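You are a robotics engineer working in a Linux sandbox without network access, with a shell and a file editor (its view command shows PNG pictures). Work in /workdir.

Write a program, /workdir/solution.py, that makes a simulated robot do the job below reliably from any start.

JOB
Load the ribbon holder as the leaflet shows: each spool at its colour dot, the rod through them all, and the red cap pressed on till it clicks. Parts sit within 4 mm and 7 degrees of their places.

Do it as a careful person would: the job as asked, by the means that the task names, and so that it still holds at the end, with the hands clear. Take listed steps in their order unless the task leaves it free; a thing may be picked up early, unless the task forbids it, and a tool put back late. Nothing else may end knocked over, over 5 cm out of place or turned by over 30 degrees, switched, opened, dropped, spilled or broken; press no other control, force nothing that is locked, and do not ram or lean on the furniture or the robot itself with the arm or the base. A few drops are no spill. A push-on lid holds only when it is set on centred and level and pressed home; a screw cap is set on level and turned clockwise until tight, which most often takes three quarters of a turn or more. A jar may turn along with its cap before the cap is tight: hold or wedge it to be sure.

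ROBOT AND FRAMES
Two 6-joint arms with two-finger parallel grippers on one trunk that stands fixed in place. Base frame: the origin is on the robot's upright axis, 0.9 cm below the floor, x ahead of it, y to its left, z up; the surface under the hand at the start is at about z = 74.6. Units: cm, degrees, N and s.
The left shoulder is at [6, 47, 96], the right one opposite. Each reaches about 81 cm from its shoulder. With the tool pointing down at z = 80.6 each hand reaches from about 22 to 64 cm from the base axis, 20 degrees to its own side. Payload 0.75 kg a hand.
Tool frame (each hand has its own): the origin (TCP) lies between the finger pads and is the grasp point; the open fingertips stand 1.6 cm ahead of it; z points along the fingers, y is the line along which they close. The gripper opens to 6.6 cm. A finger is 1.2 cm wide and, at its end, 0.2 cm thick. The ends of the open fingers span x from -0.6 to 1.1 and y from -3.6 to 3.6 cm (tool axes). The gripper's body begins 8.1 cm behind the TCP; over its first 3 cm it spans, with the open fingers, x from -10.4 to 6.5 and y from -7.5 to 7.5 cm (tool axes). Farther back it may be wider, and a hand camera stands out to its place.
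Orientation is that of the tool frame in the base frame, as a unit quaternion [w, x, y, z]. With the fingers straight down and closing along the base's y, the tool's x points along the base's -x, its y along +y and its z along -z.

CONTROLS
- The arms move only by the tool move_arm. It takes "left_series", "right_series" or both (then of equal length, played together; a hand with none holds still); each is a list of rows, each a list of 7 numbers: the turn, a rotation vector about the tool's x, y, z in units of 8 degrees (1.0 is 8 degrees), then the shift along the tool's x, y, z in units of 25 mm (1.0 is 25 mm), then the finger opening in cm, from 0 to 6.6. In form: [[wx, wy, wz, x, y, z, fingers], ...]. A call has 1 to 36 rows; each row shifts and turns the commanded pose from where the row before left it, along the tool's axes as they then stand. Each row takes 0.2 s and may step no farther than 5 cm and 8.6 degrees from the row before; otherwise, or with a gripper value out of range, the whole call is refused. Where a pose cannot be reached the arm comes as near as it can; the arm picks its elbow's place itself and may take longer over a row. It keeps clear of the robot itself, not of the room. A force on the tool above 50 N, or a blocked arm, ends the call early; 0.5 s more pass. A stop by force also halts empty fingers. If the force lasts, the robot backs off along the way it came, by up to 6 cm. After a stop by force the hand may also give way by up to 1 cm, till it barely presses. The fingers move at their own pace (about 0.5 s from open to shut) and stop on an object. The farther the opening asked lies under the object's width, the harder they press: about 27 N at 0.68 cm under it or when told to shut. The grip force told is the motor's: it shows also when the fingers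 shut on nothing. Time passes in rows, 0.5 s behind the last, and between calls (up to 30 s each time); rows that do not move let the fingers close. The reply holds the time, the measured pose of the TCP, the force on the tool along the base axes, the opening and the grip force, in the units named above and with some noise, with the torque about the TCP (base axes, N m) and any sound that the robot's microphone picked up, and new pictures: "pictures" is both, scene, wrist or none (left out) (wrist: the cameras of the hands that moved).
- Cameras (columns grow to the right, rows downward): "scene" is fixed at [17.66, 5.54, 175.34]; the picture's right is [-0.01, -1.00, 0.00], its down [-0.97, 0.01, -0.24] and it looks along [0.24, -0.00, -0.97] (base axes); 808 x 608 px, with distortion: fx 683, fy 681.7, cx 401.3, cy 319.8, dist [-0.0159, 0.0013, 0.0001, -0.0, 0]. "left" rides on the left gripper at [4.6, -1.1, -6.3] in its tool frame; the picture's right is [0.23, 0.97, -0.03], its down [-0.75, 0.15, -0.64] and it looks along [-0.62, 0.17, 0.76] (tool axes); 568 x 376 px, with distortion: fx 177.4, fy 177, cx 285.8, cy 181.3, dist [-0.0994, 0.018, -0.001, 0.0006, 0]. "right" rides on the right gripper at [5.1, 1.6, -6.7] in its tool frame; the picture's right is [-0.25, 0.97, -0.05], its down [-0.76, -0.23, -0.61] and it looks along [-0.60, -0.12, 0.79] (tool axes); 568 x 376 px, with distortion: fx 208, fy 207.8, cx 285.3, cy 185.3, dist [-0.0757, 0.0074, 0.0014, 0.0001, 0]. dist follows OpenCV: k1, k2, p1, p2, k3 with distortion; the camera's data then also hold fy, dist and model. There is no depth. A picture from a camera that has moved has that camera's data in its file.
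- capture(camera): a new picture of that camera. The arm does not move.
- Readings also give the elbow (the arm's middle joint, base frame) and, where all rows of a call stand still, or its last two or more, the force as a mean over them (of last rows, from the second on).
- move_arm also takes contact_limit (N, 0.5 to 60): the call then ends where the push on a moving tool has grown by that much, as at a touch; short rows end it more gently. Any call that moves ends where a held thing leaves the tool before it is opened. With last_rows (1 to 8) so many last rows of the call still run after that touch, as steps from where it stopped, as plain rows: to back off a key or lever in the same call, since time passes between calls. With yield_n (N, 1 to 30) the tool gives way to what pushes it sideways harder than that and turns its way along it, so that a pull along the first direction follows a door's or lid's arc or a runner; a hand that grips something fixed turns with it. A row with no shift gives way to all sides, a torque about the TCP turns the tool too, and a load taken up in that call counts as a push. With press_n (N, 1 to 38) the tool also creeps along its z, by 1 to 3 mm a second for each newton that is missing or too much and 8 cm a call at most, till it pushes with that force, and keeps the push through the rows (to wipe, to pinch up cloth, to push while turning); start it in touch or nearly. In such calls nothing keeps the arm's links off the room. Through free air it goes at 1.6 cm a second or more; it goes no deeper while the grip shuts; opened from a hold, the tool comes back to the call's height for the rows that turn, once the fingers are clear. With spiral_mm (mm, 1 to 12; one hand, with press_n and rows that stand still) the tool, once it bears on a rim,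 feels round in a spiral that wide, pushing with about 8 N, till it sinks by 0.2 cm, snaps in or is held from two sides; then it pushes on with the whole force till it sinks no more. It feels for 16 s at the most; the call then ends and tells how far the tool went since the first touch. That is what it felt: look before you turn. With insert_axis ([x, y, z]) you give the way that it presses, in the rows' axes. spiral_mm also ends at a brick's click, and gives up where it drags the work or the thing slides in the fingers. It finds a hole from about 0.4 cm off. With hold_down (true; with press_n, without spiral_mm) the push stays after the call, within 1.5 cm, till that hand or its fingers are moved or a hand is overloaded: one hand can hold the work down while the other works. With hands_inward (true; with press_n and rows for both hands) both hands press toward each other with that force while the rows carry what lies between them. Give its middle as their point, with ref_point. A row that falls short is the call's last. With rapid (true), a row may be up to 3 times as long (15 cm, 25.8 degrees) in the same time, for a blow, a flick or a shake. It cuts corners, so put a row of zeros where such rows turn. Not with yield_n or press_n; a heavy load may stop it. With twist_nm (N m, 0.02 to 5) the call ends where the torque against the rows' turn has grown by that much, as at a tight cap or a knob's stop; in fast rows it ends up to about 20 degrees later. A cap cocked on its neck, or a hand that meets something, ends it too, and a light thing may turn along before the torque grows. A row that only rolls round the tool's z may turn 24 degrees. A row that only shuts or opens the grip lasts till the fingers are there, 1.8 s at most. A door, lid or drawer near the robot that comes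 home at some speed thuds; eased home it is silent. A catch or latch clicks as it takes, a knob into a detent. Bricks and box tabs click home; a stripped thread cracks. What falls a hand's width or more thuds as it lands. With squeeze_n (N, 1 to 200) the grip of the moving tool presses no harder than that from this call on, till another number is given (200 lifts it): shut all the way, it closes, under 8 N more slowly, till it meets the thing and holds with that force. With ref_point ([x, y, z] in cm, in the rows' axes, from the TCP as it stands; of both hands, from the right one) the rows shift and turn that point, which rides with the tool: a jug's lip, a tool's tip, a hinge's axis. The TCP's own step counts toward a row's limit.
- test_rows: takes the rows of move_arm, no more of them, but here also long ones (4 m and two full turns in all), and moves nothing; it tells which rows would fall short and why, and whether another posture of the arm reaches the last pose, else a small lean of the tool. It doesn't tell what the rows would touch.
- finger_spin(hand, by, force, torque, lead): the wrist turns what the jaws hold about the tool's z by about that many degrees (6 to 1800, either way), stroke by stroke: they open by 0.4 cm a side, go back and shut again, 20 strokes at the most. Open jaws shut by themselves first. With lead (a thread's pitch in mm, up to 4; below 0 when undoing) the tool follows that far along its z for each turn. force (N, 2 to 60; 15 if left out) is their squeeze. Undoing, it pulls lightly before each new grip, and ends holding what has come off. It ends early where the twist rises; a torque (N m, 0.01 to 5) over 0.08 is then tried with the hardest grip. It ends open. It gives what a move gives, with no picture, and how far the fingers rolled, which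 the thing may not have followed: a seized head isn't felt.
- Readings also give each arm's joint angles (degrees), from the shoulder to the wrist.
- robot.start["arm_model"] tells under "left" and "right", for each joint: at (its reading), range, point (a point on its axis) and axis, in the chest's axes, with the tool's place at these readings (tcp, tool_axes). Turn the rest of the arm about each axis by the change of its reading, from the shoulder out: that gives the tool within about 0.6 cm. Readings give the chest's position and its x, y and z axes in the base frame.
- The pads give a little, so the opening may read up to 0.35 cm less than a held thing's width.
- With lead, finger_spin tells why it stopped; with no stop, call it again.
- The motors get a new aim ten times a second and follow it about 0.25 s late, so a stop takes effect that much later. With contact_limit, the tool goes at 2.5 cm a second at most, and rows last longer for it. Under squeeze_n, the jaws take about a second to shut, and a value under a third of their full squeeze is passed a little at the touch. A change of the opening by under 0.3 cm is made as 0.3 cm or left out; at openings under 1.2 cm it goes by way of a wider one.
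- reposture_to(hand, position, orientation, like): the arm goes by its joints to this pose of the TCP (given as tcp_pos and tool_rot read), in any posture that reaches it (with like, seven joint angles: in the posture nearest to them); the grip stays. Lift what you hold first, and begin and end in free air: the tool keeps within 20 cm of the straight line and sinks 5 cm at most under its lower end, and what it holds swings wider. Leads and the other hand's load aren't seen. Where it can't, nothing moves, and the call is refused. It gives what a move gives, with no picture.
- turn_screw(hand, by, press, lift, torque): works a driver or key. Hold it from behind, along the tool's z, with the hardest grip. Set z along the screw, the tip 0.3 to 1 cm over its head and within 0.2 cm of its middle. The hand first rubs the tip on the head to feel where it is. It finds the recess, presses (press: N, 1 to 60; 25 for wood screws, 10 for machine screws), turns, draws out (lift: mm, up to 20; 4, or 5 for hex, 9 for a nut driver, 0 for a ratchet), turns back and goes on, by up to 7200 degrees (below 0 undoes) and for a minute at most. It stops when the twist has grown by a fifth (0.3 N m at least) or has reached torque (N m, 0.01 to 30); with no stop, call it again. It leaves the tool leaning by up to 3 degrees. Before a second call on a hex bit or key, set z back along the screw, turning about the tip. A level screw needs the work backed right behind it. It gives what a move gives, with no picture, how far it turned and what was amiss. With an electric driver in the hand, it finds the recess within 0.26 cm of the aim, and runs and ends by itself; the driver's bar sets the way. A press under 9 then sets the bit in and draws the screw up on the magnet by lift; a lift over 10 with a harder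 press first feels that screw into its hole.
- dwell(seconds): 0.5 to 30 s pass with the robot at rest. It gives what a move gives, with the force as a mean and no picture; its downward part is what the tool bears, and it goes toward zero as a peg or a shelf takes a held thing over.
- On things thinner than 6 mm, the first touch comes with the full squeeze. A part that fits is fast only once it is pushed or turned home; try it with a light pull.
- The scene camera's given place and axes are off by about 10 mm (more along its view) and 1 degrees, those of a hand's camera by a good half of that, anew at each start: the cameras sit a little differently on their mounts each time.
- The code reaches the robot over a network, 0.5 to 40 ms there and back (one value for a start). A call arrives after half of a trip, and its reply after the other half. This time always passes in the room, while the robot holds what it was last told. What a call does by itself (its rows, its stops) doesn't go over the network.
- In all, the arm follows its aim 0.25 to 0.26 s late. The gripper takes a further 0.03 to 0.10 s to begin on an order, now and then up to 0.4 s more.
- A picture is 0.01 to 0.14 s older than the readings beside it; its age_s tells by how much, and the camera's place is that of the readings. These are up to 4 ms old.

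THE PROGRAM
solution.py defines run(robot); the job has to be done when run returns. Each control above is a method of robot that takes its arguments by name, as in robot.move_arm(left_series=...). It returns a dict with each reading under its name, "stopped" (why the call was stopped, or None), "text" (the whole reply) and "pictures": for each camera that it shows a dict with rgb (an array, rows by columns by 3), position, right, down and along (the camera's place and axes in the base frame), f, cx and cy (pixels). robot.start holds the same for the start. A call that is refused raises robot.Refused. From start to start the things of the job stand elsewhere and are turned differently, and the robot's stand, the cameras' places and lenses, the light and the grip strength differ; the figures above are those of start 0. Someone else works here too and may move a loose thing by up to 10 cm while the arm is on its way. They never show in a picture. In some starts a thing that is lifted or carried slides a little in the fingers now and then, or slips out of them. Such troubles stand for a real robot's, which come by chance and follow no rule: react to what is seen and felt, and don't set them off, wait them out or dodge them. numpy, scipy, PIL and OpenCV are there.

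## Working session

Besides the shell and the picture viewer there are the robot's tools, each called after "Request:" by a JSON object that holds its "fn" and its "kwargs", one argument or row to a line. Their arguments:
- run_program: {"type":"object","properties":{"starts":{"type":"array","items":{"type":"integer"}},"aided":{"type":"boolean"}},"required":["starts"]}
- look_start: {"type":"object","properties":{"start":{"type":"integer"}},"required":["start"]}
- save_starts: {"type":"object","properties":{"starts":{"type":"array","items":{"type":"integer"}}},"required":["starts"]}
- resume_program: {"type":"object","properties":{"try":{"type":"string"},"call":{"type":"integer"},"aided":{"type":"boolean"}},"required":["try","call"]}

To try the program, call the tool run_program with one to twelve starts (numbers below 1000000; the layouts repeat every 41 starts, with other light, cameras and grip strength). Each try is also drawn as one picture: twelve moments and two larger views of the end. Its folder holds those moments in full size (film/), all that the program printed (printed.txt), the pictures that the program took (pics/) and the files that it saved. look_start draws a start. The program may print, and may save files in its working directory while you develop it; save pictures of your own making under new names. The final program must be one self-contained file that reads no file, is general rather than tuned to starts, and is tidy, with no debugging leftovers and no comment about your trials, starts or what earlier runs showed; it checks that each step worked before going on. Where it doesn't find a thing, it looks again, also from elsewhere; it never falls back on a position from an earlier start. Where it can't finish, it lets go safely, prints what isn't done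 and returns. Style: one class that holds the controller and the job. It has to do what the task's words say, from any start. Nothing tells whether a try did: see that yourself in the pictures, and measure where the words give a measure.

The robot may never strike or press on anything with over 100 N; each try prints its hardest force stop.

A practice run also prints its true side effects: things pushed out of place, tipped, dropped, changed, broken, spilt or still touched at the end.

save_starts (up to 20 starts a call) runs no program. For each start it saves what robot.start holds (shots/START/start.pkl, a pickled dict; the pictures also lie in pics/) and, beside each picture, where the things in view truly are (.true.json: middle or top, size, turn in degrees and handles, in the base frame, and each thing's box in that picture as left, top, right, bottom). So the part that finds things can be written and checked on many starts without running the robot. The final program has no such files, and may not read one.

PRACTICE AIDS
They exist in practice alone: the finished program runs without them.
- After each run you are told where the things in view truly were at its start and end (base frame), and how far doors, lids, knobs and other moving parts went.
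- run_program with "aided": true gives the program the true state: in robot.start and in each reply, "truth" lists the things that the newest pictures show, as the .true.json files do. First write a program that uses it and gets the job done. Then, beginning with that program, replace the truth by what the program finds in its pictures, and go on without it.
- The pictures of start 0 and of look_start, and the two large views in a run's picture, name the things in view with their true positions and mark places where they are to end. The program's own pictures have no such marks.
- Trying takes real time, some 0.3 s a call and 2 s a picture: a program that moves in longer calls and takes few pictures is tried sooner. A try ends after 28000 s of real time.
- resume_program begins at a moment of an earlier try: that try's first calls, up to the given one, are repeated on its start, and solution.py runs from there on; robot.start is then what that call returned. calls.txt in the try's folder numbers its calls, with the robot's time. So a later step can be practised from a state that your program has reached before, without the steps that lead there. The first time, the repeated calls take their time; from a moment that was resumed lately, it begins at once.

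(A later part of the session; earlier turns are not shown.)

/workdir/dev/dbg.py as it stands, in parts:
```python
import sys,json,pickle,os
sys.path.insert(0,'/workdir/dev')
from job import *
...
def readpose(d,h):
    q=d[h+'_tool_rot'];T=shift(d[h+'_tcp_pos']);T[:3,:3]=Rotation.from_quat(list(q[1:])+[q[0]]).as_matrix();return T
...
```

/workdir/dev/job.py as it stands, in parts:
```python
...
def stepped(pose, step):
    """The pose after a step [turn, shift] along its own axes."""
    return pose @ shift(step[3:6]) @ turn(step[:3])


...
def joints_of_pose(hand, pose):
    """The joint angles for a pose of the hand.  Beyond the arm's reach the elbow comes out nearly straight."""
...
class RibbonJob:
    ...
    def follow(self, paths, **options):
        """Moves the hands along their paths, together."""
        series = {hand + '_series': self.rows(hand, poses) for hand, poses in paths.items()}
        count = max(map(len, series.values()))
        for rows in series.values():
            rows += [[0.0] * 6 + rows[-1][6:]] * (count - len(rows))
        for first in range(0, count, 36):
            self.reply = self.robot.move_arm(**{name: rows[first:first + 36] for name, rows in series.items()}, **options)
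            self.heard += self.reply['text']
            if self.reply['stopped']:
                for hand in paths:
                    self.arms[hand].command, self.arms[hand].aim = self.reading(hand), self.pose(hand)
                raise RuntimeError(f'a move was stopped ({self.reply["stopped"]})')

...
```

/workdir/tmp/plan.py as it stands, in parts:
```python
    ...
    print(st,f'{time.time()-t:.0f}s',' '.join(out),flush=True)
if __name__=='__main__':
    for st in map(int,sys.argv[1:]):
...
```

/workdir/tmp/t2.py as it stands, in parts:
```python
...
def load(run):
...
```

```bash
cd /workdir && sed -n 195,300p runs/007_start19/printed.txt | cut -c1-220
```

```text
    gauge -> .
      fit 56 c78 holder 176 0.99 at [43.66 -2.25 75.8 ] ax -90.3/-0.0 d [0.01 0.12 0.05 0.   0.05 0.01] err [-0.04  0.35  0.36] true yaw -91.0 tilt 0
      ~[79] yellow ribbon spool [43.7, -2.6, 81.1] -> [44.1, -2.2, 80.4] yaw -1.0 tilt 91
      ~[80] yellow ribbon spool [44.1, -2.2, 80.4] -> [43.7, -2.6, 84.9] yaw 0.0 tilt 90
    [79] slide(right,[43.67 -3.41 85.63]) ..80 miss [-0.06 -0.07 -0.34] [ 0.34 -0.35 -0.3 ] F [0.7, 0.3, -6.2]
      ~[81] yellow ribbon spool [43.7, -2.6, 84.9] -> [43.8, -2.5, 84.1] yaw -1.0 tilt 90
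    [80] settle(right,[43.66 -3.41 84.63],[0. 0. 1.],0.05) ..83 miss [-0.01  0.05 -0.03] [ 0.18  0.28 -0.28] F [1.3, 1.9, 3.6]
      ~[84] yellow ribbon spool [43.7, -2.5, 84.2] -> [43.7, -2.6, 80.8] yaw -1.0 tilt 90
    [83] slide(right,[43.66 -3.4  81.43],0.40) ..84 miss [-0.02 -0.08 -0.18] [ 0.24 -0.28  0.25] F [-2.3, -2.9, 3.7]
    [84] gauge(right,0.20)
      fit 57 c85 yellow spool 65 0.66 at [43.67 -2.34 81.07] ax -90.4/1.0 d [-0.   -0.77  0.04  0.    0.   -0.01] err [-0.03  0.26  0.27] true yaw -1.0 tilt 90
    gauge -> .
      fit 58 c85 holder 171 0.97 at [43.67 -2.24 75.82] ax -90.5/-0.1 d [ 0.03  0.08 -0.15 -0.01  0.01  0.02] err [-0.03  0.36  0.38] true yaw -91.0 tilt 0
      ~[86] yellow ribbon spool [43.7, -2.6, 80.8] -> [44.1, -2.6, 79.6] yaw -1.0 tilt 90
    [86] release(right)
      ~[87] yellow ribbon spool [44.1, -2.6, 79.6] -> [43.8, -2.5, 79.3] yaw -1.0 tilt 90
      [86] open_to(right,6.50,0.31) -> 6.45
      [87] slide(right,[43.64 -4.92 84.05]) ..88 miss [-0.24  0.09  0.08] [ 0.62 -0.24 -0.24] F [7.9, 6.9, -6.1]
  [88] find(holder)
    [88] look_at(right,[43.67 -2.24 77.84],20)
      [88] travel(right,[44.42 -5.84 89.83]) ..89 miss [-0.18 -0.09  0.08] [ 0.22 -0.75 -0.29] F [-0.5, -1.1, -5.5]
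      fit 59 c90 holder 222 0.90 at [43.64 -2.11 75.84] ax -90.4/-0.1 d [-0.04  0.02  0.03 -0.13 -0.03  0.02] err [-0.16  0.49  0.4 ] true yaw -91.0 tilt 0
  find -> .
  [90] seat_spool(1)
    [90] fetch(1,.,.)
      [90] find(1)
        [90] look_at(right,[56.85 -4.21 77.84],20)
          [90] travel(right,[56.64 -7.88 89.83]) ..91 miss [ 0.13 -0.14 -0.05] [0.23 0.12 0.26] F [-13.9, -8.7, -0.2]
          fit 60 c92 green spool 124 1.00 at [57.15 -3.59 76.77] ax -79.3/84.8 d [ 0.   -0.07  5.81 -0.35 -0.62  0.3 ] err [-0.05  0.71  0.27] true yaw -90.0 tilt 0
      find -> .
      [92] pick(right,1,.,[57.09 -3.89 77.79])
        [92] travel(right,[55.71 -8.24 81.68]) ..93 miss [0.37 0.06 0.36] [ 1.12 -0.35  0.2 ] F [-8.1, -4.2, 4.0]
          fit 61 c94 green spool 117 0.94 at [57.09 -4.04 76.78] ax 168.5/89.6 d [-0.    4.44  3.02  0.05 -0.1   0.44] err [-0.11  0.26  0.28] true yaw -90.0 tilt 0
        [94] slide(right,[55.91 -7.23 80.99]) ..95 miss [-0.34  0.11 -0.32] [-0.64  0.21 -0.49] F [-10.4, -6.1, 3.0]
        [95] settle(right,[56.28 -6.23 79.93],[-0.37 -1.    1.06],0.15) ..97 miss [ 0.08 -0.01 -0.02] [ 0.12 -0.11  0.19] F [-10.9, -6.6, 3.0]
          fit 62 c98 green spool 122 0.98 at [57.1  -3.97 76.78] ax -178.9/89.8 d [-0.   -0.01 -0.19 -0.    0.02 -0.07] err [-0.1   0.33  0.28] true yaw -90.0 tilt 0
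        [98] slide(right,[57.03 -4.17 77.81],0.50) ..99 miss [-0.35  0.   -0.07] [-0.77  0.02  0.11] F [-10.7, -6.8, 4.4]
        [99] open_to(right,3.78,0.40) -> 4.91
    fetch -> right
      ~[101] green ribbon spool [56.9, -4.2, 76.5] -> [34.8, 0.1, 85.8] yaw 179.0 tilt 90
    [100] travel(right,[34.69 -0.52 86.82]) ..101 miss [-0.02 -0.14 -0.45] [-0.44  0.12  0.67] F [4.5, 4.7, -4.4]
    [101] gauge(right)
      fit 63 c102 green spool 65 0.84 at [34.66  0.16 85.94] ax -90.8/0.2 d [-0.   -0.1   0.3  -0.02  0.02 -0.05] err [-0.14  0.16  0.24] true yaw 178.0 tilt 90
    gauge -> .
      ~[103] green ribbon spool [34.8, 0.0, 85.7] -> [43.5, -0.2, 85.4] yaw 179.0 tilt 90
    [102] travel(right,[43.66 -0.61 85.84]) ..103 miss [-0.22 -0.18  0.13] [ 0.58 -0.42 -0.48] F [-4.5, -4.0, 2.2]
    [103] gauge(right,0.20)
      fit 64 c104 green spool 58 0.72 at [43.54  0.11 85.61] ax -89.9/0.2 d [-0.   -0.09  0.04 -0.    0.   -0.01] err [-0.06  0.31  0.21] true yaw 179.0 tilt 90
    gauge -> .
      fit 65 c104 holder 140 0.97 at [43.66 -2.2  75.83] ax -90.4/-0.2 d [ 0.03  0.07  0.07  0.09  0.01 -0.01] err [-0.14  0.4   0.39] true yaw -91.0 tilt 0
      ~[105] green ribbon spool [43.6, -0.2, 85.4] -> [43.9, 0.0, 84.6] yaw -180.0 tilt 91
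    [104] settle(right,[43.66 -0.7  84.83],[0. 0. 1.],0.05) ..107 miss [-0.02 -0.06 -0.16] [ 0.09 -0.12  0.1 ] F [-1.5, -1.9, 2.9]
      ~[108] green ribbon spool [43.7, -0.2, 84.1] -> [43.7, -0.1, 80.9] yaw 180.0 tilt 90
    [107] slide(right,[43.65 -0.69 81.63],0.40) ..108 miss [-0.06 -0.03 -0.09] [ 0.35 -0.16 -0.25] F [-1.6, -2.5, 2.8]
    [108] gauge(right,0.20)
      fit 66 c109 green spool 30 0.39 at [43.63  0.17 81.21] ax -90.3/-0.1 d [-0.    0.08 -0.17  0.01 -0.01  0.01] err [-0.07  0.27  0.31] true yaw 180.0 tilt 90
    gauge -> .
      fit 67 c109 holder 136 0.93 at [43.68 -2.24 75.83] ax -90.5/0.1 d [ 0.02 -0.25 -0.08  0.04  0.02 -0.  ] err [-0.12  0.36  0.39] true yaw -91.0 tilt 0
      ~[110] green ribbon spool [43.7, -0.1, 80.9] -> [44.2, 0.4, 80.5] yaw -178.0 tilt 91
      ~[111] green ribbon spool [44.2, 0.4, 80.5] -> [43.5, 0.0, 85.0] yaw 179.0 tilt 90
    [110] slide(right,[43.68 -0.7  85.83]) ..111 miss [-0.25  0.07 -0.21] [ 0.56 -0.25 -0.3 ] F [0.7, 0.0, -5.7]
      ~[112] green ribbon spool [43.5, 0.0, 85.0] -> [43.9, 0.0, 84.4] yaw 179.0 tilt 90
      ~[113] green ribbon spool [43.9, 0.0, 84.4] -> [43.7, -0.1, 84.0] yaw 179.0 tilt 90
      ~[114] green ribbon spool [43.7, -0.1, 84.0] -> [44.0, -0.1, 84.4] yaw 179.0 tilt 90
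    [111] settle(right,[43.68 -0.7  84.83],[0. 0. 1.],0.05) ..114 miss [ 0.23 -0.04  0.12] [-0.3   0.22 -0.3 ] F [2.2, 0.2, 2.6]
      ~[115] green ribbon spool [44.0, -0.1, 84.4] -> [43.6, -0.1, 80.9] yaw 178.0 tilt 90
    [114] slide(right,[43.68 -0.71 81.63],0.40) ..115 miss [-0.22  0.02 -0.13] [ 0.26 -0.35  0.26] F [-2.0, -1.3, 3.3]
    [115] gauge(right,0.20)
      fit 68 c116 green spool 35 0.43 at [43.49  0.2  81.07] ax -90.5/0.6 d [ 0.   -0.16 -0.05  0.01 -0.01  0.01] err [-0.11  0.3   0.27] true yaw 178.0 tilt 90
    gauge -> .
      fit 69 c116 holder 141 0.95 at [43.69 -2.23 75.79] ax -90.4/-0.0 d [-0.04  0.08  0.07 -0.01  0.01 -0.03] err [-0.11  0.37  0.36] true yaw -91.0 tilt 0
      ~[117] green ribbon spool [43.6, -0.1, 80.8] -> [44.0, -0.1, 79.8] yaw 180.0 tilt 90
      ~[118] green ribbon spool [44.0, -0.1, 79.8] -> [43.7, -0.1, 84.9] yaw 179.0 tilt 90
    [117] slide(right,[43.7  -0.71 85.8 ]) ..118 miss [-0.15  0.02 -0.31] [ 0.66 -0.37 -0.29] F [-0.5, -0.7, -6.6]
      ~[119] green ribbon spool [43.7, -0.1, 84.9] -> [43.8, -0.1, 84.2] yaw 180.0 tilt 90
    [118] settle(right,[43.7  -0.71 84.8 ],[0. 0. 1.],0.05) ..121 miss [-0.02  0.05  0.01] [ 0.23 -0.12 -0.3 ] F [-0.1, 0.7, 3.9]
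      ~[122] green ribbon spool [43.8, -0.1, 84.2] -> [43.8, -0.1, 81.1] yaw 179.0 tilt 90
    [121] slide(right,[43.69 -0.7  81.6 ],0.40) ..122 miss [-0.   -0.02  0.13] [-0.11 -0.08  0.16] F [-0.1, 0.5, 3.6]
    [122] gauge(right,0.20)
      fit 70 c123 green spool 32 0.49 at [43.71  0.31 81.29] ax -91.0/-2.2 d [-0.    2.29 -0.46 -0.14 -0.02 -0.1 ] err [-0.09  0.41  0.19] true yaw 179.0 tilt 90
    gauge -> .
      fit 71 c123 holder 132 0.92 at [43.69 -2.27 75.83] ax -90.2/-0.0 d [-0.02 -0.01  0.17  0.04 -0.    0.03] err [-0.11  0.33  0.39] true yaw -91.0 tilt 0
      ~[124] green ribbon spool [43.8, -0.1, 81.1] -> [44.1, 0.4, 80.5] yaw -177.0 tilt 91
      ~[125] green ribbon spool [44.1, 0.4, 80.5] -> [43.6, -0.2, 84.8] yaw 178.0 tilt 89
    [124] slide(right,[43.7  -0.74 85.83]) ..125 miss [-0.24 -0.04 -0.43] [ 0.94 -0.52 -0.36] F [-1.0, 0.0, -5.6]
RAISED the green spool does not go into its slot in seat_spool
TROUBLE the green spool does not go into its slot
  [125] release(left)
    [125] open_to(left,6.60,0.31) -> 6.59
    [126] slide(left,[ 31.99  42.09 108.09]) ..127 miss [-0.26  0.63 -0.17] [-0.11  0.04 -0.96] F [-5.6, 0.4, -4.8]
  [127] release(right)
      ~[128] green ribbon spool [43.5, -0.2, 84.8] -> [43.8, -0.2, 79.3] yaw 179.0 tilt 90
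    [127] open_to(right,6.50,0.31) -> 6.54
    [128] slide(right,[43.69 -2.17 90.23]) ..129 miss [-0.28 -0.16 -0.3 ] [ 0.58 -0.4  -0.32] F [8.2, 6.8, -3.9]
  [129] find(holder)
    [129] look_at(right,[43.69 -2.27 77.84],20)
      [129] travel(right,[44.44 -5.86 89.83]) ..131 miss [-0.22 -0.24 -0.38] [ 0.55 -0.6  -0.28] F [-0.2, -0.3, -6.1]
      fit 72 c132 holder 148 0.86 at [43.69 -2.18 75.83] ax -90.4/0.0 d [ 0.05 -0.06 -0.16 -0.09  0.    0.01] err [-0.11  0.42  0.4 ] true yaw -91.0 tilt 0
  find -> .
  [132] seat_spool(1)
    [132] fetch(1,.,.)
      [132] find(1)
        [132] look_at(left,[43.46  0.09 77.84],20)
          [132] travel(left,[43.78  6.15 86.71]) ..134 miss [-0.22 -0.28  0.37] [-0.24  0.38  0.17] F [-8.3, 6.7, 1.9]
          fit 73 c135 green spool 35 0.28 at [43.63  0.75 85.31] ax -92.2/1.1 d [ 0.   -0.59 -2.92 -0.65  0.17  0.27] err [-0.17  0.95  6.01] true yaw 179.0 tilt 90
          fit 74 c135 green spool 14 0.37 at [43.69 -1.24 78.46] ax -91.4/28.4 d [ 0.    1.54 -1.22 -0.13 -0.88  0.11] err [-0.11 -1.04 -0.84] true yaw 179.0 tilt 90
```

```bash
cd /workdir && cat > tmp/lagv.py <<'EOF'
import sys;sys.path.insert(0,'/workdir/dev')
from dbg import *
def series(run,hand):
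    L=pickle.load(open(f'/workdir/runs/{run}/log.pkl','rb'))
    cmd=readpose(L[0][2],hand);out=[]
    for n,(m,k,d) in enumerate(L):
        if m!='move_arm' or hand+'_series' not in k: continue
        path=[joints_of_pose(hand,cmd)]
        for r in k[hand+'_series']:
            cmd=stepped(cmd,np.array(r[:6])*np.repeat([8,2.5],3));path.append(joints_of_pose(hand,cmd))
        out.append((n,np.array(path),joints_of_pose(hand,readpose(d,hand)),d))
        if d['stopped']: cmd=readpose(d,hand)
    return out
if __name__=='__main__':
    a,b=map(int,sys.argv[3:5]);last=None
    for n,p,j,d in series(sys.argv[1],sys.argv[2]):
        if a<=n<=b: print(n,len(p)-1,'dcmd',p[-1]-p[0],'dread',j-last,'cmd-read',p[-1]-j,'laststep',p[-1]-p[-2])
        last=j
EOF
OMP_NUM_THREADS=1 python3 tmp/lagv.py 007_start19 right 103 125
```

```text
103 8 dcmd [ -8.46  11.67 -19.06 -10.63   9.85   6.61] dread [ -7.95  10.38 -18.91 -10.74  10.6    6.68] cmd-read [-0.07  0.17  0.13  1.23 -0.27 -0.5 ] laststep [ 0.    1.05  1.25  2.5  -1.66 -2.71]
104 1 dcmd [0. 0. 0. 0. 0. 0.] dread [-0.02  0.02  0.08  0.31 -0.26 -0.22] cmd-read [-0.04  0.15  0.04  0.92 -0.01 -0.29] laststep [0. 0. 0. 0. 0. 0.]
105 6 dcmd [ 0.55  1.32  0.29  2.33 -1.41 -2.27] dread [-0.02  1.1   0.04  2.27 -1.3  -1.76] cmd-read [ 0.52  0.37  0.29  0.98 -0.12 -0.79] laststep [ 0.01  0.1   0.02  0.13 -0.07 -0.17]
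106 6 dcmd [-0.01  0.2   0.16 -0.25  0.15 -0.29] dread [ 0.06  0.24 -0.05 -0.16 -0.09 -0.27] cmd-read [ 0.46  0.33  0.5   0.88  0.11 -0.81] laststep [ 0.01  0.1   0.02  0.13 -0.07 -0.17]
107 6 dcmd [-0.07 -0.04  0.21 -0.1   0.24 -0.02] dread [-0.11  0.07  0.28 -0.1   0.26 -0.04] cmd-read [ 0.49  0.21  0.43  0.88  0.1  -0.79] laststep [ 0.01  0.1   0.02  0.13 -0.07 -0.17]
108 9 dcmd [ 0.05  3.47  0.08  4.17 -1.96 -5.3 ] dread [ 0.01  3.62  0.    3.82 -1.58 -5.27] cmd-read [ 0.54  0.07  0.51  1.24 -0.29 -0.81] laststep [ 0.    0.42 -0.11  0.47 -0.2  -0.59]
109 1 dcmd [0. 0. 0. 0. 0. 0.] dread [ 0.05 -0.05  0.1   0.04 -0.25 -0.01] cmd-read [ 0.48  0.12  0.41  1.2  -0.04 -0.8 ] laststep [0. 0. 0. 0. 0. 0.]
110 8 dcmd [ 0.08  1.99 -0.89  2.22 -1.38 -2.47] dread [ 0.11  1.36 -0.99  2.25 -0.96 -1.99] cmd-read [ 0.46  0.75  0.51  1.16 -0.46 -1.28] laststep [ 0.    0.26 -0.03  0.28 -0.1  -0.35]
111 7 dcmd [-0.04 -8.11 -0.38 -9.03  4.5  10.97] dread [ 0.08 -5.86  0.36 -8.14  3.81  9.42] cmd-read [ 0.34 -1.5  -0.23  0.27  0.23  0.27] laststep [-0.01 -0.89 -0.2  -1.09  0.6   1.42]
112 6 dcmd [ 0.04  2.39  1.18  2.47 -1.6  -2.66] dread [-0.06  0.57  0.45  1.61 -1.59 -1.57] cmd-read [ 0.44  0.31  0.5   1.14  0.22 -0.83] laststep [ 0.01  0.1   0.02  0.13 -0.07 -0.17]
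113 6 dcmd [-0.1   0.24 -0.12 -0.1   0.5  -0.02] dread [-0.12  0.47 -0.27 -0.19  0.89  0.07] cmd-read [ 0.46  0.09  0.65  1.23 -0.17 -0.92] laststep [ 0.01  0.1   0.02  0.13 -0.07 -0.17]
114 6 dcmd [ 0.02 -0.23  0.15  0.09 -0.39 -0.09] dread [-0.15 -0.23  0.02  0.3  -0.49 -0.6 ] cmd-read [ 0.63  0.09  0.78  1.02 -0.06 -0.4 ] laststep [ 0.01  0.1   0.02  0.13 -0.07 -0.17]
115 9 dcmd [ 0.17  3.57  0.39  3.97 -1.86 -4.82] dread [ 0.36  3.58  0.51  3.49 -1.8  -4.1 ] cmd-read [ 0.45  0.08  0.67  1.5  -0.12 -1.12] laststep [ 0.    0.41 -0.03  0.47 -0.2  -0.59]
116 1 dcmd [0. 0. 0. 0. 0. 0.] dread [ 0.    0.13 -0.05  0.08 -0.04 -0.11] cmd-read [ 0.45 -0.04  0.72  1.42 -0.08 -1.01] laststep [0. 0. 0. 0. 0. 0.]
117 8 dcmd [-0.87  2.14 -1.02  3.11 -0.86 -4.07] dread [-0.37  1.56 -0.42  2.7  -0.75 -3.25] cmd-read [-0.06  0.54  0.11  1.82 -0.19 -1.83] laststep [ 0.01  0.26 -0.03  0.28 -0.1  -0.35]
118 7 dcmd [ 0.63 -8.02 -0.57 -9.11  4.47 11.15] dread [ 0.16 -5.77 -0.57 -8.03  4.11  9.47] cmd-read [ 0.41 -1.71  0.11  0.75  0.17 -0.15] laststep [ 0.01 -0.88 -0.23 -1.1   0.6   1.44]
119 6 dcmd [ 0.    2.39  1.18  2.47 -1.6  -2.65] dread [-0.05  0.62  0.68  2.29 -1.31 -2.21] cmd-read [ 0.46  0.06  0.61  0.92 -0.11 -0.59] laststep [ 0.01  0.1   0.02  0.13 -0.07 -0.17]
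120 6 dcmd [ 0.01 -0.02 -0.08 -0.58  0.01  0.53] dread [ 0.01 -0.09 -0.09 -0.55 -0.24  0.65] cmd-read [ 0.46  0.12  0.62  0.9   0.13 -0.71] laststep [ 0.01  0.1   0.02  0.13 -0.07 -0.17]
121 6 dcmd [ 0.    0.06  0.01 -0.02  0.24 -0.13] dread [ 0.02  0.18 -0.31 -0.41  0.57  0.  ] cmd-read [ 0.44  0.01  0.94  1.28 -0.2  -0.84] laststep [ 0.01  0.1   0.02  0.13 -0.07 -0.17]
122 9 dcmd [-0.01  3.46  0.54  4.54 -2.29 -5.44] dread [ 0.02  3.24  0.7   4.3  -2.37 -5.  ] cmd-read [ 0.41  0.23  0.78  1.53 -0.12 -1.28] laststep [ 0.    0.41 -0.06  0.47 -0.2  -0.59]
123 1 dcmd [0. 0. 0. 0. 0. 0.] dread [0. 0. 0. 0. 0. 0.] cmd-read [ 0.41  0.23  0.78  1.53 -0.12 -1.28] laststep [0. 0. 0. 0. 0. 0.]
124 8 dcmd [-0.01  2.45 -1.38  2.37 -0.65 -3.21] dread [-0.01  1.74 -1.17  2.84 -0.28 -3.33] cmd-read [ 0.41  0.94  0.57  1.06 -0.48 -1.17] laststep [ 0.    0.26 -0.03  0.28 -0.1  -0.35]
125 7 dcmd [-0.7  -8.21 -0.17 -8.82  4.51 10.67] dread [-0.09 -5.63  0.18 -8.63  4.1   9.74] cmd-read [-0.2  -1.64  0.22  0.88 -0.07 -0.24] laststep [-0.01 -0.91 -0.17 -1.06  0.6   1.38]
```

```bash
cd /workdir
for s in 13 7 27 19 14; do echo == $s; grep -n " cap " runs/007_start$s/printed.txt | cut -c1-200 | tail -8; ls runs/007_start$s/pics | tail -2;  ls runs/007_start$s/*.pkl | tr '\n' ' '; done
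```

```text
== 13
118:      fit 41 c38 cap 47 0.73 at [69.82 -2.64 82.95] ax -158.2/59.4 d [-0.    0.31 -4.16  0.91 -0.16 -0.1 ] err [35.12  5.26  0.85] true yaw 1.0 tilt 90
551:      fit 120 c282 cap 0 0.00 at [69.82 -2.64 82.95] ax -158.2/59.4 d [ 0. -0.  0.  0.  0. -0.] err [35.12  5.26  0.85] true yaw 1.0 tilt 90
552:      fit 121 c282 cap 44 0.69 at [67.14 -8.45 81.01] ax 179.7/59.2 d [ 0.    0.77 -0.14 -1.11 -0.05 -0.48] err [32.44 -0.55 -1.09] true yaw 1.0 tilt 90
329_right.json
329_right.png
runs/007_start13/log.pkl runs/007_start13/state_100.pkl runs/007_start13/state_121.pkl runs/007_start13/state_146.pkl runs/007_start13/state_178.pkl runs/007_start13/state_197.pkl runs/007_start13/state_221.pkl runs/007_start13/state_40.pkl runs/007_start13/state_42.pkl runs/007_start13/state_74.pkl == 7
126:      fit 49 c41 cap 57 0.89 at [ 36.51 -11.81  79.47] ax -175.1/28.4 d [-0.    1.52  4.34 -0.17 -0.06 -0.  ] err [ 0.31  0.39 -0.33] true yaw 6.0 tilt 90
677:      fit 123 c279 cap 54 0.84 at [ 36.47 -11.61  79.19] ax -174.0/16.8 d [-0.   11.5   1.52 -0.11 -0.19 -0.27] err [ 0.27  0.59 -0.61] true yaw 6.0 tilt 90
324_right.json
324_right.png
runs/007_start7/log.pkl runs/007_start7/state_110.pkl runs/007_start7/state_133.pkl runs/007_start7/state_160.pkl runs/007_start7/state_193.pkl runs/007_start7/state_216.pkl runs/007_start7/state_43.pkl runs/007_start7/state_59.pkl runs/007_start7/state_61.pkl runs/007_start7/state_85.pkl == 27
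119:      fit 42 c39 cap 38 0.60 at [33.1   0.41 76.73] ax 61.7/27.3 d [-0.    2.74  1.47 -0.6   0.54 -0.93] err [-0.2   0.11 -0.87] true yaw -5.0 tilt 90
680:      fit 146 c352 cap 33 0.52 at [33.86 -0.32 76.18] ax 61.9/26.5 d [-0.    0.71  0.22 -0.5  -1.01 -0.37] err [ 0.56 -0.62 -1.42] true yaw -5.0 tilt 90
681:      fit 147 c352 cap 42 0.66 at [33.7  -0.26 76.7 ] ax -92.3/22.6 d [-0.    7.4  -2.14 -0.35  0.08 -1.11] err [ 0.4  -0.56 -0.9 ] true yaw -5.0 tilt 90
402_left.json
402_left.png
runs/007_start27/log.pkl runs/007_start27/state_120.pkl runs/007_start27/state_144.pkl runs/007_start27/state_171.pkl runs/007_start27/state_205.pkl runs/007_start27/state_237.pkl runs/007_start27/state_279.pkl runs/007_start27/state_305.pkl runs/007_start27/state_42.pkl runs/007_start27/state_44.pkl runs/007_start27/state_83.pkl runs/007_start27/state_95.pkl == 19
120:      fit 43 c40 cap 50 0.79 at [ 35.37 -18.03  76.92] ax 89.7/2.8 d [ 0.   -2.75 -0.35 -0.16 -0.12 -0.32] err [ 0.27  0.37 -0.08] true yaw 174.0 tilt 90
586:      fit 122 c304 cap 41 0.64 at [ 35.08 -17.88  76.57] ax 84.9/5.7 d [ 0.   -2.95 -4.72  0.13  0.29 -0.35] err [-0.02  0.52 -0.43] true yaw 174.0 tilt 90
348_right.json
348_right.png
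runs/007_start19/log.pkl runs/007_start19/state_132.pkl runs/007_start19/state_164.pkl runs/007_start19/state_192.pkl runs/007_start19/state_218.pkl runs/007_start19/state_241.pkl runs/007_start19/state_42.pkl runs/007_start19/state_58.pkl runs/007_start19/state_60.pkl runs/007_start19/state_90.pkl == 14
123:      fit 46 c37 cap 39 0.66 at [76.3  -9.68 79.53] ax -176.5/59.5 d [-0.    0.41  1.77  0.7   0.19 -0.47] err [37.1   5.82  0.43] true yaw 3.0 tilt 90
749:      fit 155 c372 cap 0 0.00 at [76.3  -9.68 79.53] ax -176.5/59.5 d [ 0. -0.  0. -0. -0.  0.] err [37.1   5.82  0.43] true yaw 3.0 tilt 90
750:      fit 156 c372 cap 16 0.25 at [73.16  6.17 79.29] ax -58.8/56.2 d [-0.    3.79  0.66  0.06  0.16  0.16] err [33.96 21.67  0.19] true yaw 3.0 tilt 90
751:      fit 157 c372 cap 38 0.60 at [ 71.69 -15.18  77.59] ax -153.6/57.2 d [-0.    2.77 -1.95 -1.33 -0.25 -0.82] err [32.49  0.32 -1.51] true yaw 3.0 tilt 90
418_right.json
418_right.png
runs/007_start14/log.pkl runs/007_start14/state_116.pkl runs/007_start14/state_127.pkl runs/007_start14/state_168.pkl runs/007_start14/state_216.pkl runs/007_start14/state_241.pkl runs/007_start14/state_261.pkl runs/007_start14/state_291.pkl runs/007_start14/state_316.pkl runs/007_start14/state_39.pkl runs/007_start14/state_53.pkl runs/007_start14/state_55.pkl runs/007_start14/state_91.pkl 
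```

```bash
cd /workdir && rm -f tmp/v.png && python3 - <<'EOF'
import cv2,numpy as np
L=[('7',49),('7',123),('27',42),('27',147),('19',43),('19',122)]
ims=[cv2.imread(f'runs/007_start{s}/dbg/{n:03d}.jpg') for s,n in L]
cv2.imwrite('tmp/v.png',np.vstack([np.hstack(ims[i:i+3]) for i in (0,3)]))
EOF
```

```text
(no output)
```

View /workdir/tmp/v.png

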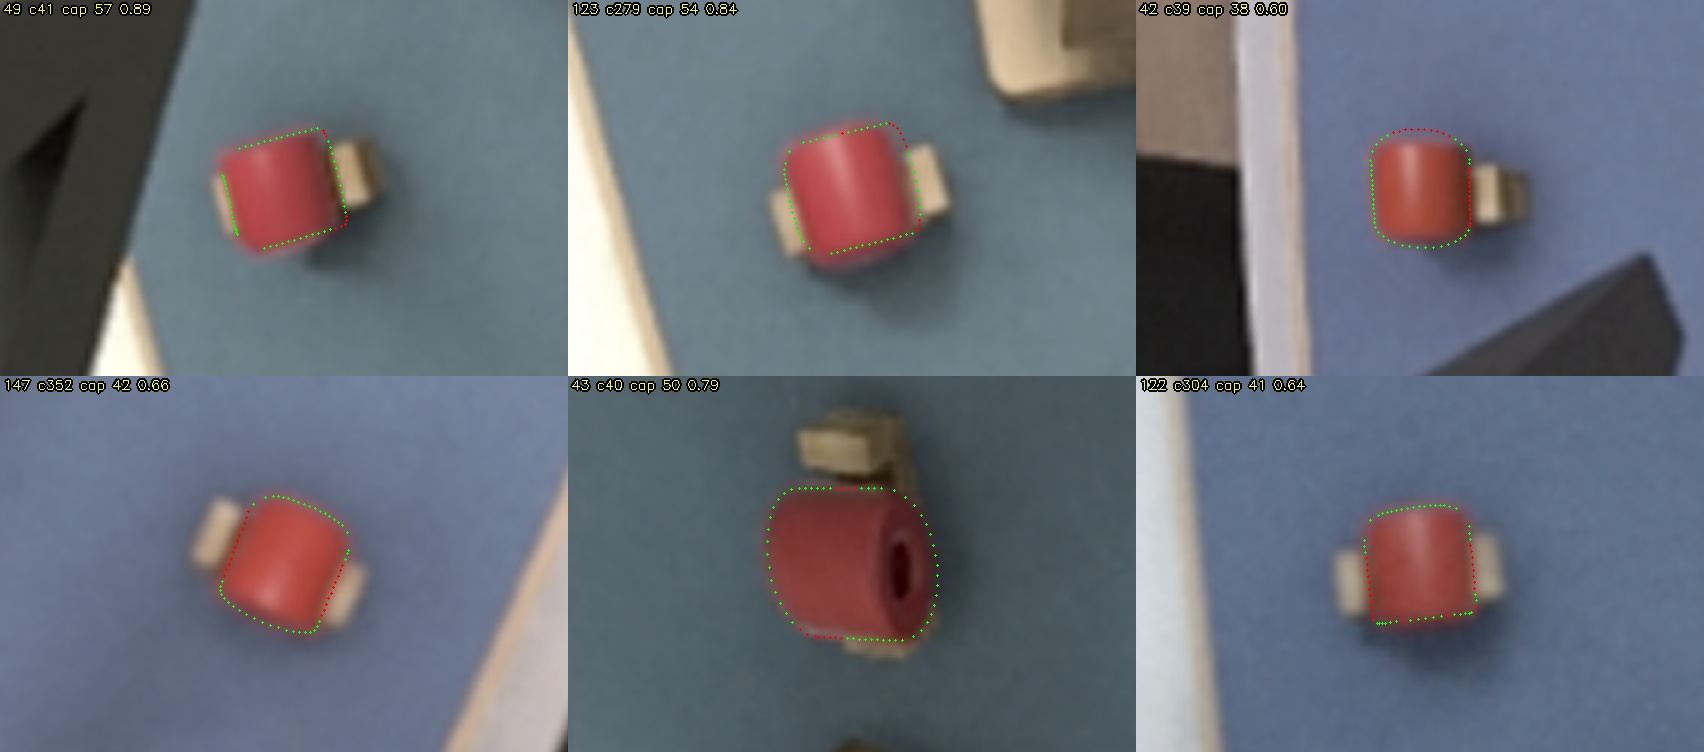

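```bash
cd /workdir && cat tmp/stiff.py; OMP_NUM_THREADS=1 python3 tmp/stiff.py 2>&1 | tail -30; python3 - <<'EOF'
import pickle
L=pickle.load(open('/workdir/runs/007_start7/log.pkl','rb'))
d=L[120][2]
print({k:v for k,v in d.items() if k not in('pictures','truth','text')})
print(d['text'])
EOF
```

```text
import sys;sys.path.insert(0,'dev')
from dbg import *
def jac(h,q):
    p=pose_of_joints(h,q);J=[]
    for e in np.eye(6):
        s=step_between(p,pose_of_joints(h,q+.01*e))/.01;J.append(np.r_[p[:3,:3]@s[:3],p[:3,:3]@s[3:]/100*57.296])
    return np.array(J)
def data(run):
    L=pickle.load(open(f'runs/{run}/log.pkl','rb'));cmd={h:readpose(L[0][2],h) for h in SIDE};D={h:[] for h in SIDE}
    for n,k,d in L[1:]:
        if n!='move_arm': continue
        for h in SIDE:
            for r in k.get(h+'_series',[]): cmd[h]=stepped(cmd[h],np.array(r[:6])*np.repeat([8,2.5],3))
            if h+'_series' in k:
                q=joints_of_pose(h,readpose(d,h));D[h].append(np.r_[q,joints_of_pose(h,cmd[h])-q,jac(h,q)@np.r_[d[h+'_wrist_torque'],d[h+'_wrist_force']]])
    return {h:np.array(v) for h,v in D.items()}
if __name__=='__main__':
  for run in sys.argv[1:]:
    for h,D in data(run).items():
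        out=[]
        for j in range(6):
            A=np.c_[D[:,6+j],np.ones(len(D))];c=np.linalg.lstsq(A,-D[:,12+j],rcond=None)[0];out.append(f'k={c[0]:.2f} b={c[1]:.2f} sd={np.std(A@c+D[:,12+j]):.2f} lag[{np.percentile(D[:,6+j],10):.2f},{np.percentile(D[:,6+j],90):.2f}] tau[{np.percentile(-D[:,12+j],10):.2f},{np.percentile(-D[:,12+j],90):.2f}]')
        print(run,h);print('\n'.join(out))
{'stopped': None, 'time_s': 307.2, 'left_tcp_pos': [31.34, 41.94, 103.45], 'left_tool_rot': [-0.009, -0.388, 0.922, -0.01], 'left_wrist_force': [5.6, -2.1, 2.5], 'left_wrist_torque': [-0.12, -0.12, 0.11], 'left_gripper_width': 6.56, 'left_gripper_force': 0.0, 'left_joint angles': [10.0, -18.6, 0.0, 114.2, 1.6, 84.7, 55.4], 'left_elbow': [2.11, 47.7, 126.29], 'right_tcp_pos': [32.99, -6.8, 88.47], 'right_tool_rot': [-0.261, 0.628, 0.687, 0.256], 'right_wrist_force': [2.0, 0.7, 3.1], 'right_wrist_torque': [-0.05, 0.02, 0.1], 'right_gripper_width': 5.04, 'right_gripper_force': 27.0, 'right_joint angles': [43.8, 19.1, 0.0, 110.9, 62.0, 35.9, 80.8], 'right_elbow': [17.2, -36.31, 122.4], "right joints allow a turn about the tool's z of": [90.0, -250.0], 'chest position': [-0.0, -0.02, 96.02], 'chest axes': [[1.0, 0.0, 0.0], [0.0, 1.0, 0.0], [0.0, 0.0, 1.0]]}
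time_s: 307.2
left_tcp_pos: [31.34, 41.94, 103.45]
left_tool_rot: [-0.009, -0.388, 0.922, -0.01]
left_wrist_force: [5.6, -2.1, 2.5]
left_wrist_torque: [-0.12, -0.12, 0.11]
left_gripper_width: 6.56
left_gripper_force: 0.0
left_joint angles: [10.0, -18.6, 0.0, 114.2, 1.6, 84.7, 55.4]
left_elbow: [2.11, 47.7, 126.29]
right_tcp_pos: [32.99, -6.8, 88.47]
right_tool_rot: [-0.261, 0.628, 0.687, 0.256]
right_wrist_force: [2.0, 0.7, 3.1]
right_wrist_torque: [-0.05, 0.02, 0.1]
right_gripper_width: 5.04
right_gripper_force: 27.0
right_joint angles: [43.8, 19.1, 0.0, 110.9, 62.0, 35.9, 80.8]
right_elbow: [17.2, -36.31, 122.4]
right joints allow a turn about the tool's z of: [90.0, -250.0]
chest position: [-0.0, -0.02, 96.02]
chest axes: [[1.0, 0.0, 0.0], [0.0, 1.0, 0.0], [0.0, 0.0, 1.0]]
```

```bash
cd /workdir && sed -n '/insert_rod/,$p' runs/007_start7/printed.txt | cut -c1-190 | grep -v '!!' | sed -n 18,90p
```

```text
      ~[228] ribbon rod [33.9, 14.1, 80.3] -> [33.8, 14.3, 83.4] yaw -175.0 tilt 90
          [227] slide(left,[34.37 11.19 83.89]) ..228 miss [-0.02  0.17 -0.03] [-1.03 -0.14 -0.67] F [0.4, 0.3, -4.6]
      ~[229] ribbon rod [33.8, 14.3, 83.4] -> [38.5, 13.4, 87.9] yaw 49.0 tilt 92
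      ~[230] ribbon rod [38.5, 13.4, 87.9] -> [36.9, 14.0, 81.5] yaw 13.0 tilt 92
          [228] travel(left,[36.85 17.58 82.01]) ..230 miss [ 0.2  -0.01  0.08] [0.2  0.08 0.07] F [1.0, -2.1, 2.9]
      ~[231] ribbon rod [36.9, 14.0, 81.5] -> [36.9, 14.1, 79.1] yaw 12.0 tilt 92
          [230] slide(left,[36.85 17.58 79.76],0.40) ..231 miss [ 0.12  0.17 -0.04] [-0.31 -0.22 -0.33] F [2.6, -0.4, 2.9]
          [231] release(left)
            [231] open_to(left,2.32,0.31) -> 2.32
            [232] slide(left,[36.85 17.5  84.76]) ..233 miss [-0.49 -0.11  0.01] [ 0.64 -0.05 -0.01] F [0.4, 1.9, -5.4]
      [233] pick(left,rod,.,[36.94 23.62 79.48])
        [233] travel(left,[36.92 26.91 84.49]) ..235 miss [-0.17 -0.12  0.26] [ 0.64  0.47 -0.3 ] F [2.2, -1.1, 3.1]
          fit 117 c236 rod 95 0.98 at [36.96 22.28 78.29] ax -90.4/-3.7 d [ 0.    1.99 -0.73  0.52  0.02 -0.71] err [-0.09  0.03 -1.13] true yaw 52.0 tilt 92
        [236] slide(left,[36.99 25.45 82.63]) ..237 miss [-0.12  0.04 -0.2 ] [-0.17 -0.52  0.08] F [-7.0, 2.9, 0.8]
        [237] settle(left,[36.98 24.67 81.35],[0.01 0.78 1.28],0.15) ..239 miss [-0.03  0.1  -0.1 ] [0.   0.05 0.25] F [-5.7, 2.5, 3.3]
          fit 118 c240 rod 82 0.96 at [36.9  22.44 78.46] ax -90.6/-4.1 d [-0.    0.36 -0.18 -0.17 -0.06  0.16] err [-0.18  0.19 -1.01] true yaw 52.0 tilt 92
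        [240] slide(left,[36.91 23.26 78.96],0.50) ..241 miss [0.17 0.19 0.56] [ 0.16  0.46 -0.09] F [-11.2, 11.9, 17.2]
        [241] open_to(left,0.91,0.40) -> 1.96
    fetch -> left
      ~[243] ribbon rod [36.9, 14.0, 78.9] -> [36.7, 14.1, 81.4] yaw 14.0 tilt 93
    [242] slide(left,[36.91 23.26 81.96]) ..243 miss [-0.17 -0.08  0.07] [-0.48  0.09  0.17] F [1.0, 0.9, -4.7]
      ~[244] ribbon rod [36.7, 14.1, 81.4] -> [43.1, 18.7, 83.1] yaw -9.0 tilt 88
    [243] travel(left,[42.91 27.77 82.97]) ..244 miss [-0.06  0.04  0.08] [-0.28  0.22 -0.18] F [1.6, -1.9, 3.2]
      ~[245] ribbon rod [43.1, 18.7, 83.1] -> [43.2, 16.6, 82.9] yaw -8.0 tilt 88
    [244] settle(left,[42.93 25.71 82.97],[-0.01  1.    0.  ]) ..246 miss [ 0.05 -0.05 -0.01] [ 0.27 -0.43  0.02] F [-7.6, 3.0, 1.4]
    [246] sight_rod()
      [246] look_at(right,[43.19  4.66 81.96],19,45,30)
        [246] travel(right,[37.1   0.51 91.  ]) ..247 miss [-0.05  0.22  0.44] [-0.39 -0.81 -0.76] F [-3.1, -6.6, 1.2]
        fit 119 c248 holder 140 0.73 at [43.27 -2.79 78.01] ax -89.5/0.4 d [-0.15 -0.51 -0.17  0.17 -0.   -0.04] err [ 0.27  0.21 -0.12] true yaw -89.0 tilt 0
      [248] look_at(right,[43.22  4.52 81.86],19,-90,-45)
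        [248] travel(right,[44.59 -2.34 91.19]) ..249 miss [-0.17  0.16  0.04] [0.62 0.24 1.81] F [-8.4, -5.9, 0.5]
        fit 120 c250 holder 136 0.89 at [43.26 -2.68 78.08] ax -89.3/0.2 d [ 0.1   0.21  0.17 -0.11 -0.01  0.08] err [ 0.26  0.32 -0.05] true yaw -89.0 tilt 0
      fit 121 c250 rod 146 0.95 at [43.14 24.89 82.42] ax -88.0/1.6 d [-0.   -2.17  1.18 -0.02  0.15  0.44] err [ 0.23  0.33 -0.35] true yaw -6.0 tilt 89
      ~[251] ribbon rod [43.2, 16.5, 83.0] -> [42.9, 14.2, 82.3] yaw 0.0 tilt 90
    [250] settle(left,[42.82 23.26 82.46],[-0.01  1.   -0.  ],0.06) ..253 miss [-0.05  0.01 -0.01] [-0.19 -0.01 -0.02] F [-7.0, 3.9, 2.2]
    [253] travel(right,[ 43.41 -13.71  81.6 ]) ..254 miss [-0.11 -0.15  0.03] [-0.79 -0.35 -0.4 ] F [0.2, 1.2, 3.0]
    [254] slide(right,[ 43.38 -11.71  81.6 ],0.40) ..255 miss [ 0.16 -0.02 -0.24] [ 0.28 -0.5  -0.38] F [-7.0, -5.7, 2.1]
      ~[256] ribbon rod [42.8, 14.1, 82.2] -> [42.9, 12.5, 82.1] yaw 0.0 tilt 90
    [255] slide(left,[42.84 21.5  82.46],0.35) ..256 miss [ 0.08  0.11 -0.11] [ 0.28 -0.25  0.04] F [-7.4, 3.3, 1.3]
      ~[257] ribbon rod [42.9, 12.5, 82.1] -> [42.9, 11.3, 82.2] yaw 0.0 tilt 90
    [256] slide(left,[42.86 20.05 82.47],0.35) ..257 miss [ 0.02  0.39 -0.03] [-0.03 -0.39  0.11] F [-6.6, 4.3, 2.1]
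      ~[258] ribbon rod [42.9, 11.3, 82.2] -> [42.9, 9.9, 82.2] yaw -2.0 tilt 90
    [257] slide(left,[42.87 18.6  82.47],0.35) ..258 miss [ 0.06  0.43 -0.08] [-0.09  0.03  0.17] F [-7.6, 5.1, 0.9]
      ~[259] ribbon rod [42.9, 9.9, 82.2] -> [42.9, 8.5, 82.3] yaw 0.0 tilt 90
    [258] slide(left,[42.89 17.16 82.48],0.35) ..259 miss [0.04 0.5  0.01] [-0.14 -0.26 -0.02] F [-7.8, 5.6, 0.1]
      ~[260] ribbon rod [42.9, 8.5, 82.3] -> [42.8, 7.0, 82.3] yaw 0.0 tilt 90
    [259] slide(left,[42.91 15.71 82.48],0.35) ..260 miss [-0.05  0.44 -0.05] [ 0.08  0.09 -0.03] F [-7.4, 4.7, 1.9]
      ~[261] ribbon rod [42.8, 7.0, 82.3] -> [42.8, 5.5, 82.3] yaw 0.0 tilt 90
    [260] slide(left,[42.93 14.26 82.49],0.35) ..261 miss [ 0.01  0.37 -0.04] [ 0.01 -0.07  0.36] F [-8.4, 4.8, 2.1]
      ~[262] ribbon rod [42.8, 5.5, 82.3] -> [42.8, 4.0, 82.3] yaw 0.0 tilt 90
    [261] slide(left,[42.95 12.81 82.49],0.35) ..262 miss [-0.    0.35 -0.05] [-0.28  0.02  0.09] F [-7.2, 6.0, 1.6]
      ~[263] ribbon rod [42.8, 4.0, 82.3] -> [42.9, 2.5, 82.3] yaw 1.0 tilt 90
    [262] slide(left,[42.96 11.36 82.5 ],0.35) ..263 miss [-0.01  0.27  0.01] [ 0.37 -0.27 -0.13] F [-8.0, 6.0, 1.7]
      ~[264] ribbon rod [42.9, 2.5, 82.3] -> [42.9, 1.0, 82.3] yaw 0.0 tilt 90
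    [263] slide(left,[42.98  9.92 82.5 ],0.35) ..264 miss [ 0.05  0.28 -0.03] [-0.22 -0.08  0.26] F [-8.2, 5.6, 1.3]
      ~[265] ribbon rod [42.9, 1.0, 82.3] -> [42.9, -0.3, 82.3] yaw 1.0 tilt 90
    [264] slide(left,[43.    8.47 82.51],0.35) ..265 miss [-0.04  0.43 -0.03] [-0.24 -0.16 -0.35] F [-8.3, 6.4, 1.5]
      ~[266] ribbon rod [42.9, -0.3, 82.3] -> [42.9, -1.6, 82.3] yaw 0.0 tilt 90
    [265] slide(left,[43.02  7.02 82.51],0.35) ..266 miss [ 0.01  0.59 -0.12] [-0.34  0.39 -0.48] F [-7.6, 6.9, 1.9]
      ~[267] ribbon rod [42.9, -1.6, 82.3] -> [43.0, -2.8, 82.2] yaw 3.0 tilt 91
    [266] slide(left,[43.03  5.57 82.52],0.35) ..267 miss [ 0.07  0.83 -0.03] [ 0.01 -0.67 -0.04] F [-9.1, 9.0, 0.9]
      ~[270] ribbon rod [43.0, -2.8, 82.2] -> [42.7, -2.4, 82.3] yaw 0.0 tilt 90
    [269] slide(left,[43.02  6.4  82.51]) ..270 miss [-0.14  0.36 -0.09] [0.28 0.89 0.32] F [10.3, -8.2, -6.0]
    [270] release(left)
      [270] open_to(left,3.56,0.31) -> 3.56
      [271] slide(left,[43.04  7.51 87.17]) ..272 miss [-0.49  0.33  0.08] [-0.52  0.54  0.37] F [1.0, -0.9, -4.5]
    [272] release(right)
      [272] open_to(right,4.60,0.31) -> 4.6
      [273] slide(right,[ 43.4  -12.85  86.24]) ..274 miss [-0.11 -0.15 -0.18] [ 0.94 -0.47 -0.18] F [1.4, 1.3, -4.1]
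  [274] find(holder)
    [274] look_at(right,[43.26 -2.68 80.16],20)
      [274] travel(right,[44.78 -7.06 91.93]) ..276 miss [ 0.07 -0.23 -0.43] [ 0.74 -0.91 -0.33] F [-7.8, -6.9, -0.3]
      fit 122 c277 holder 119 0.76 at [43.05 -2.52 78.05] ax -89.8/0.1 d [ 0.04  0.1  -0.47 -0.16 -0.21 -0.03] err [ 0.25  0.38 -0.08] true yaw -90.0 tilt 0
```

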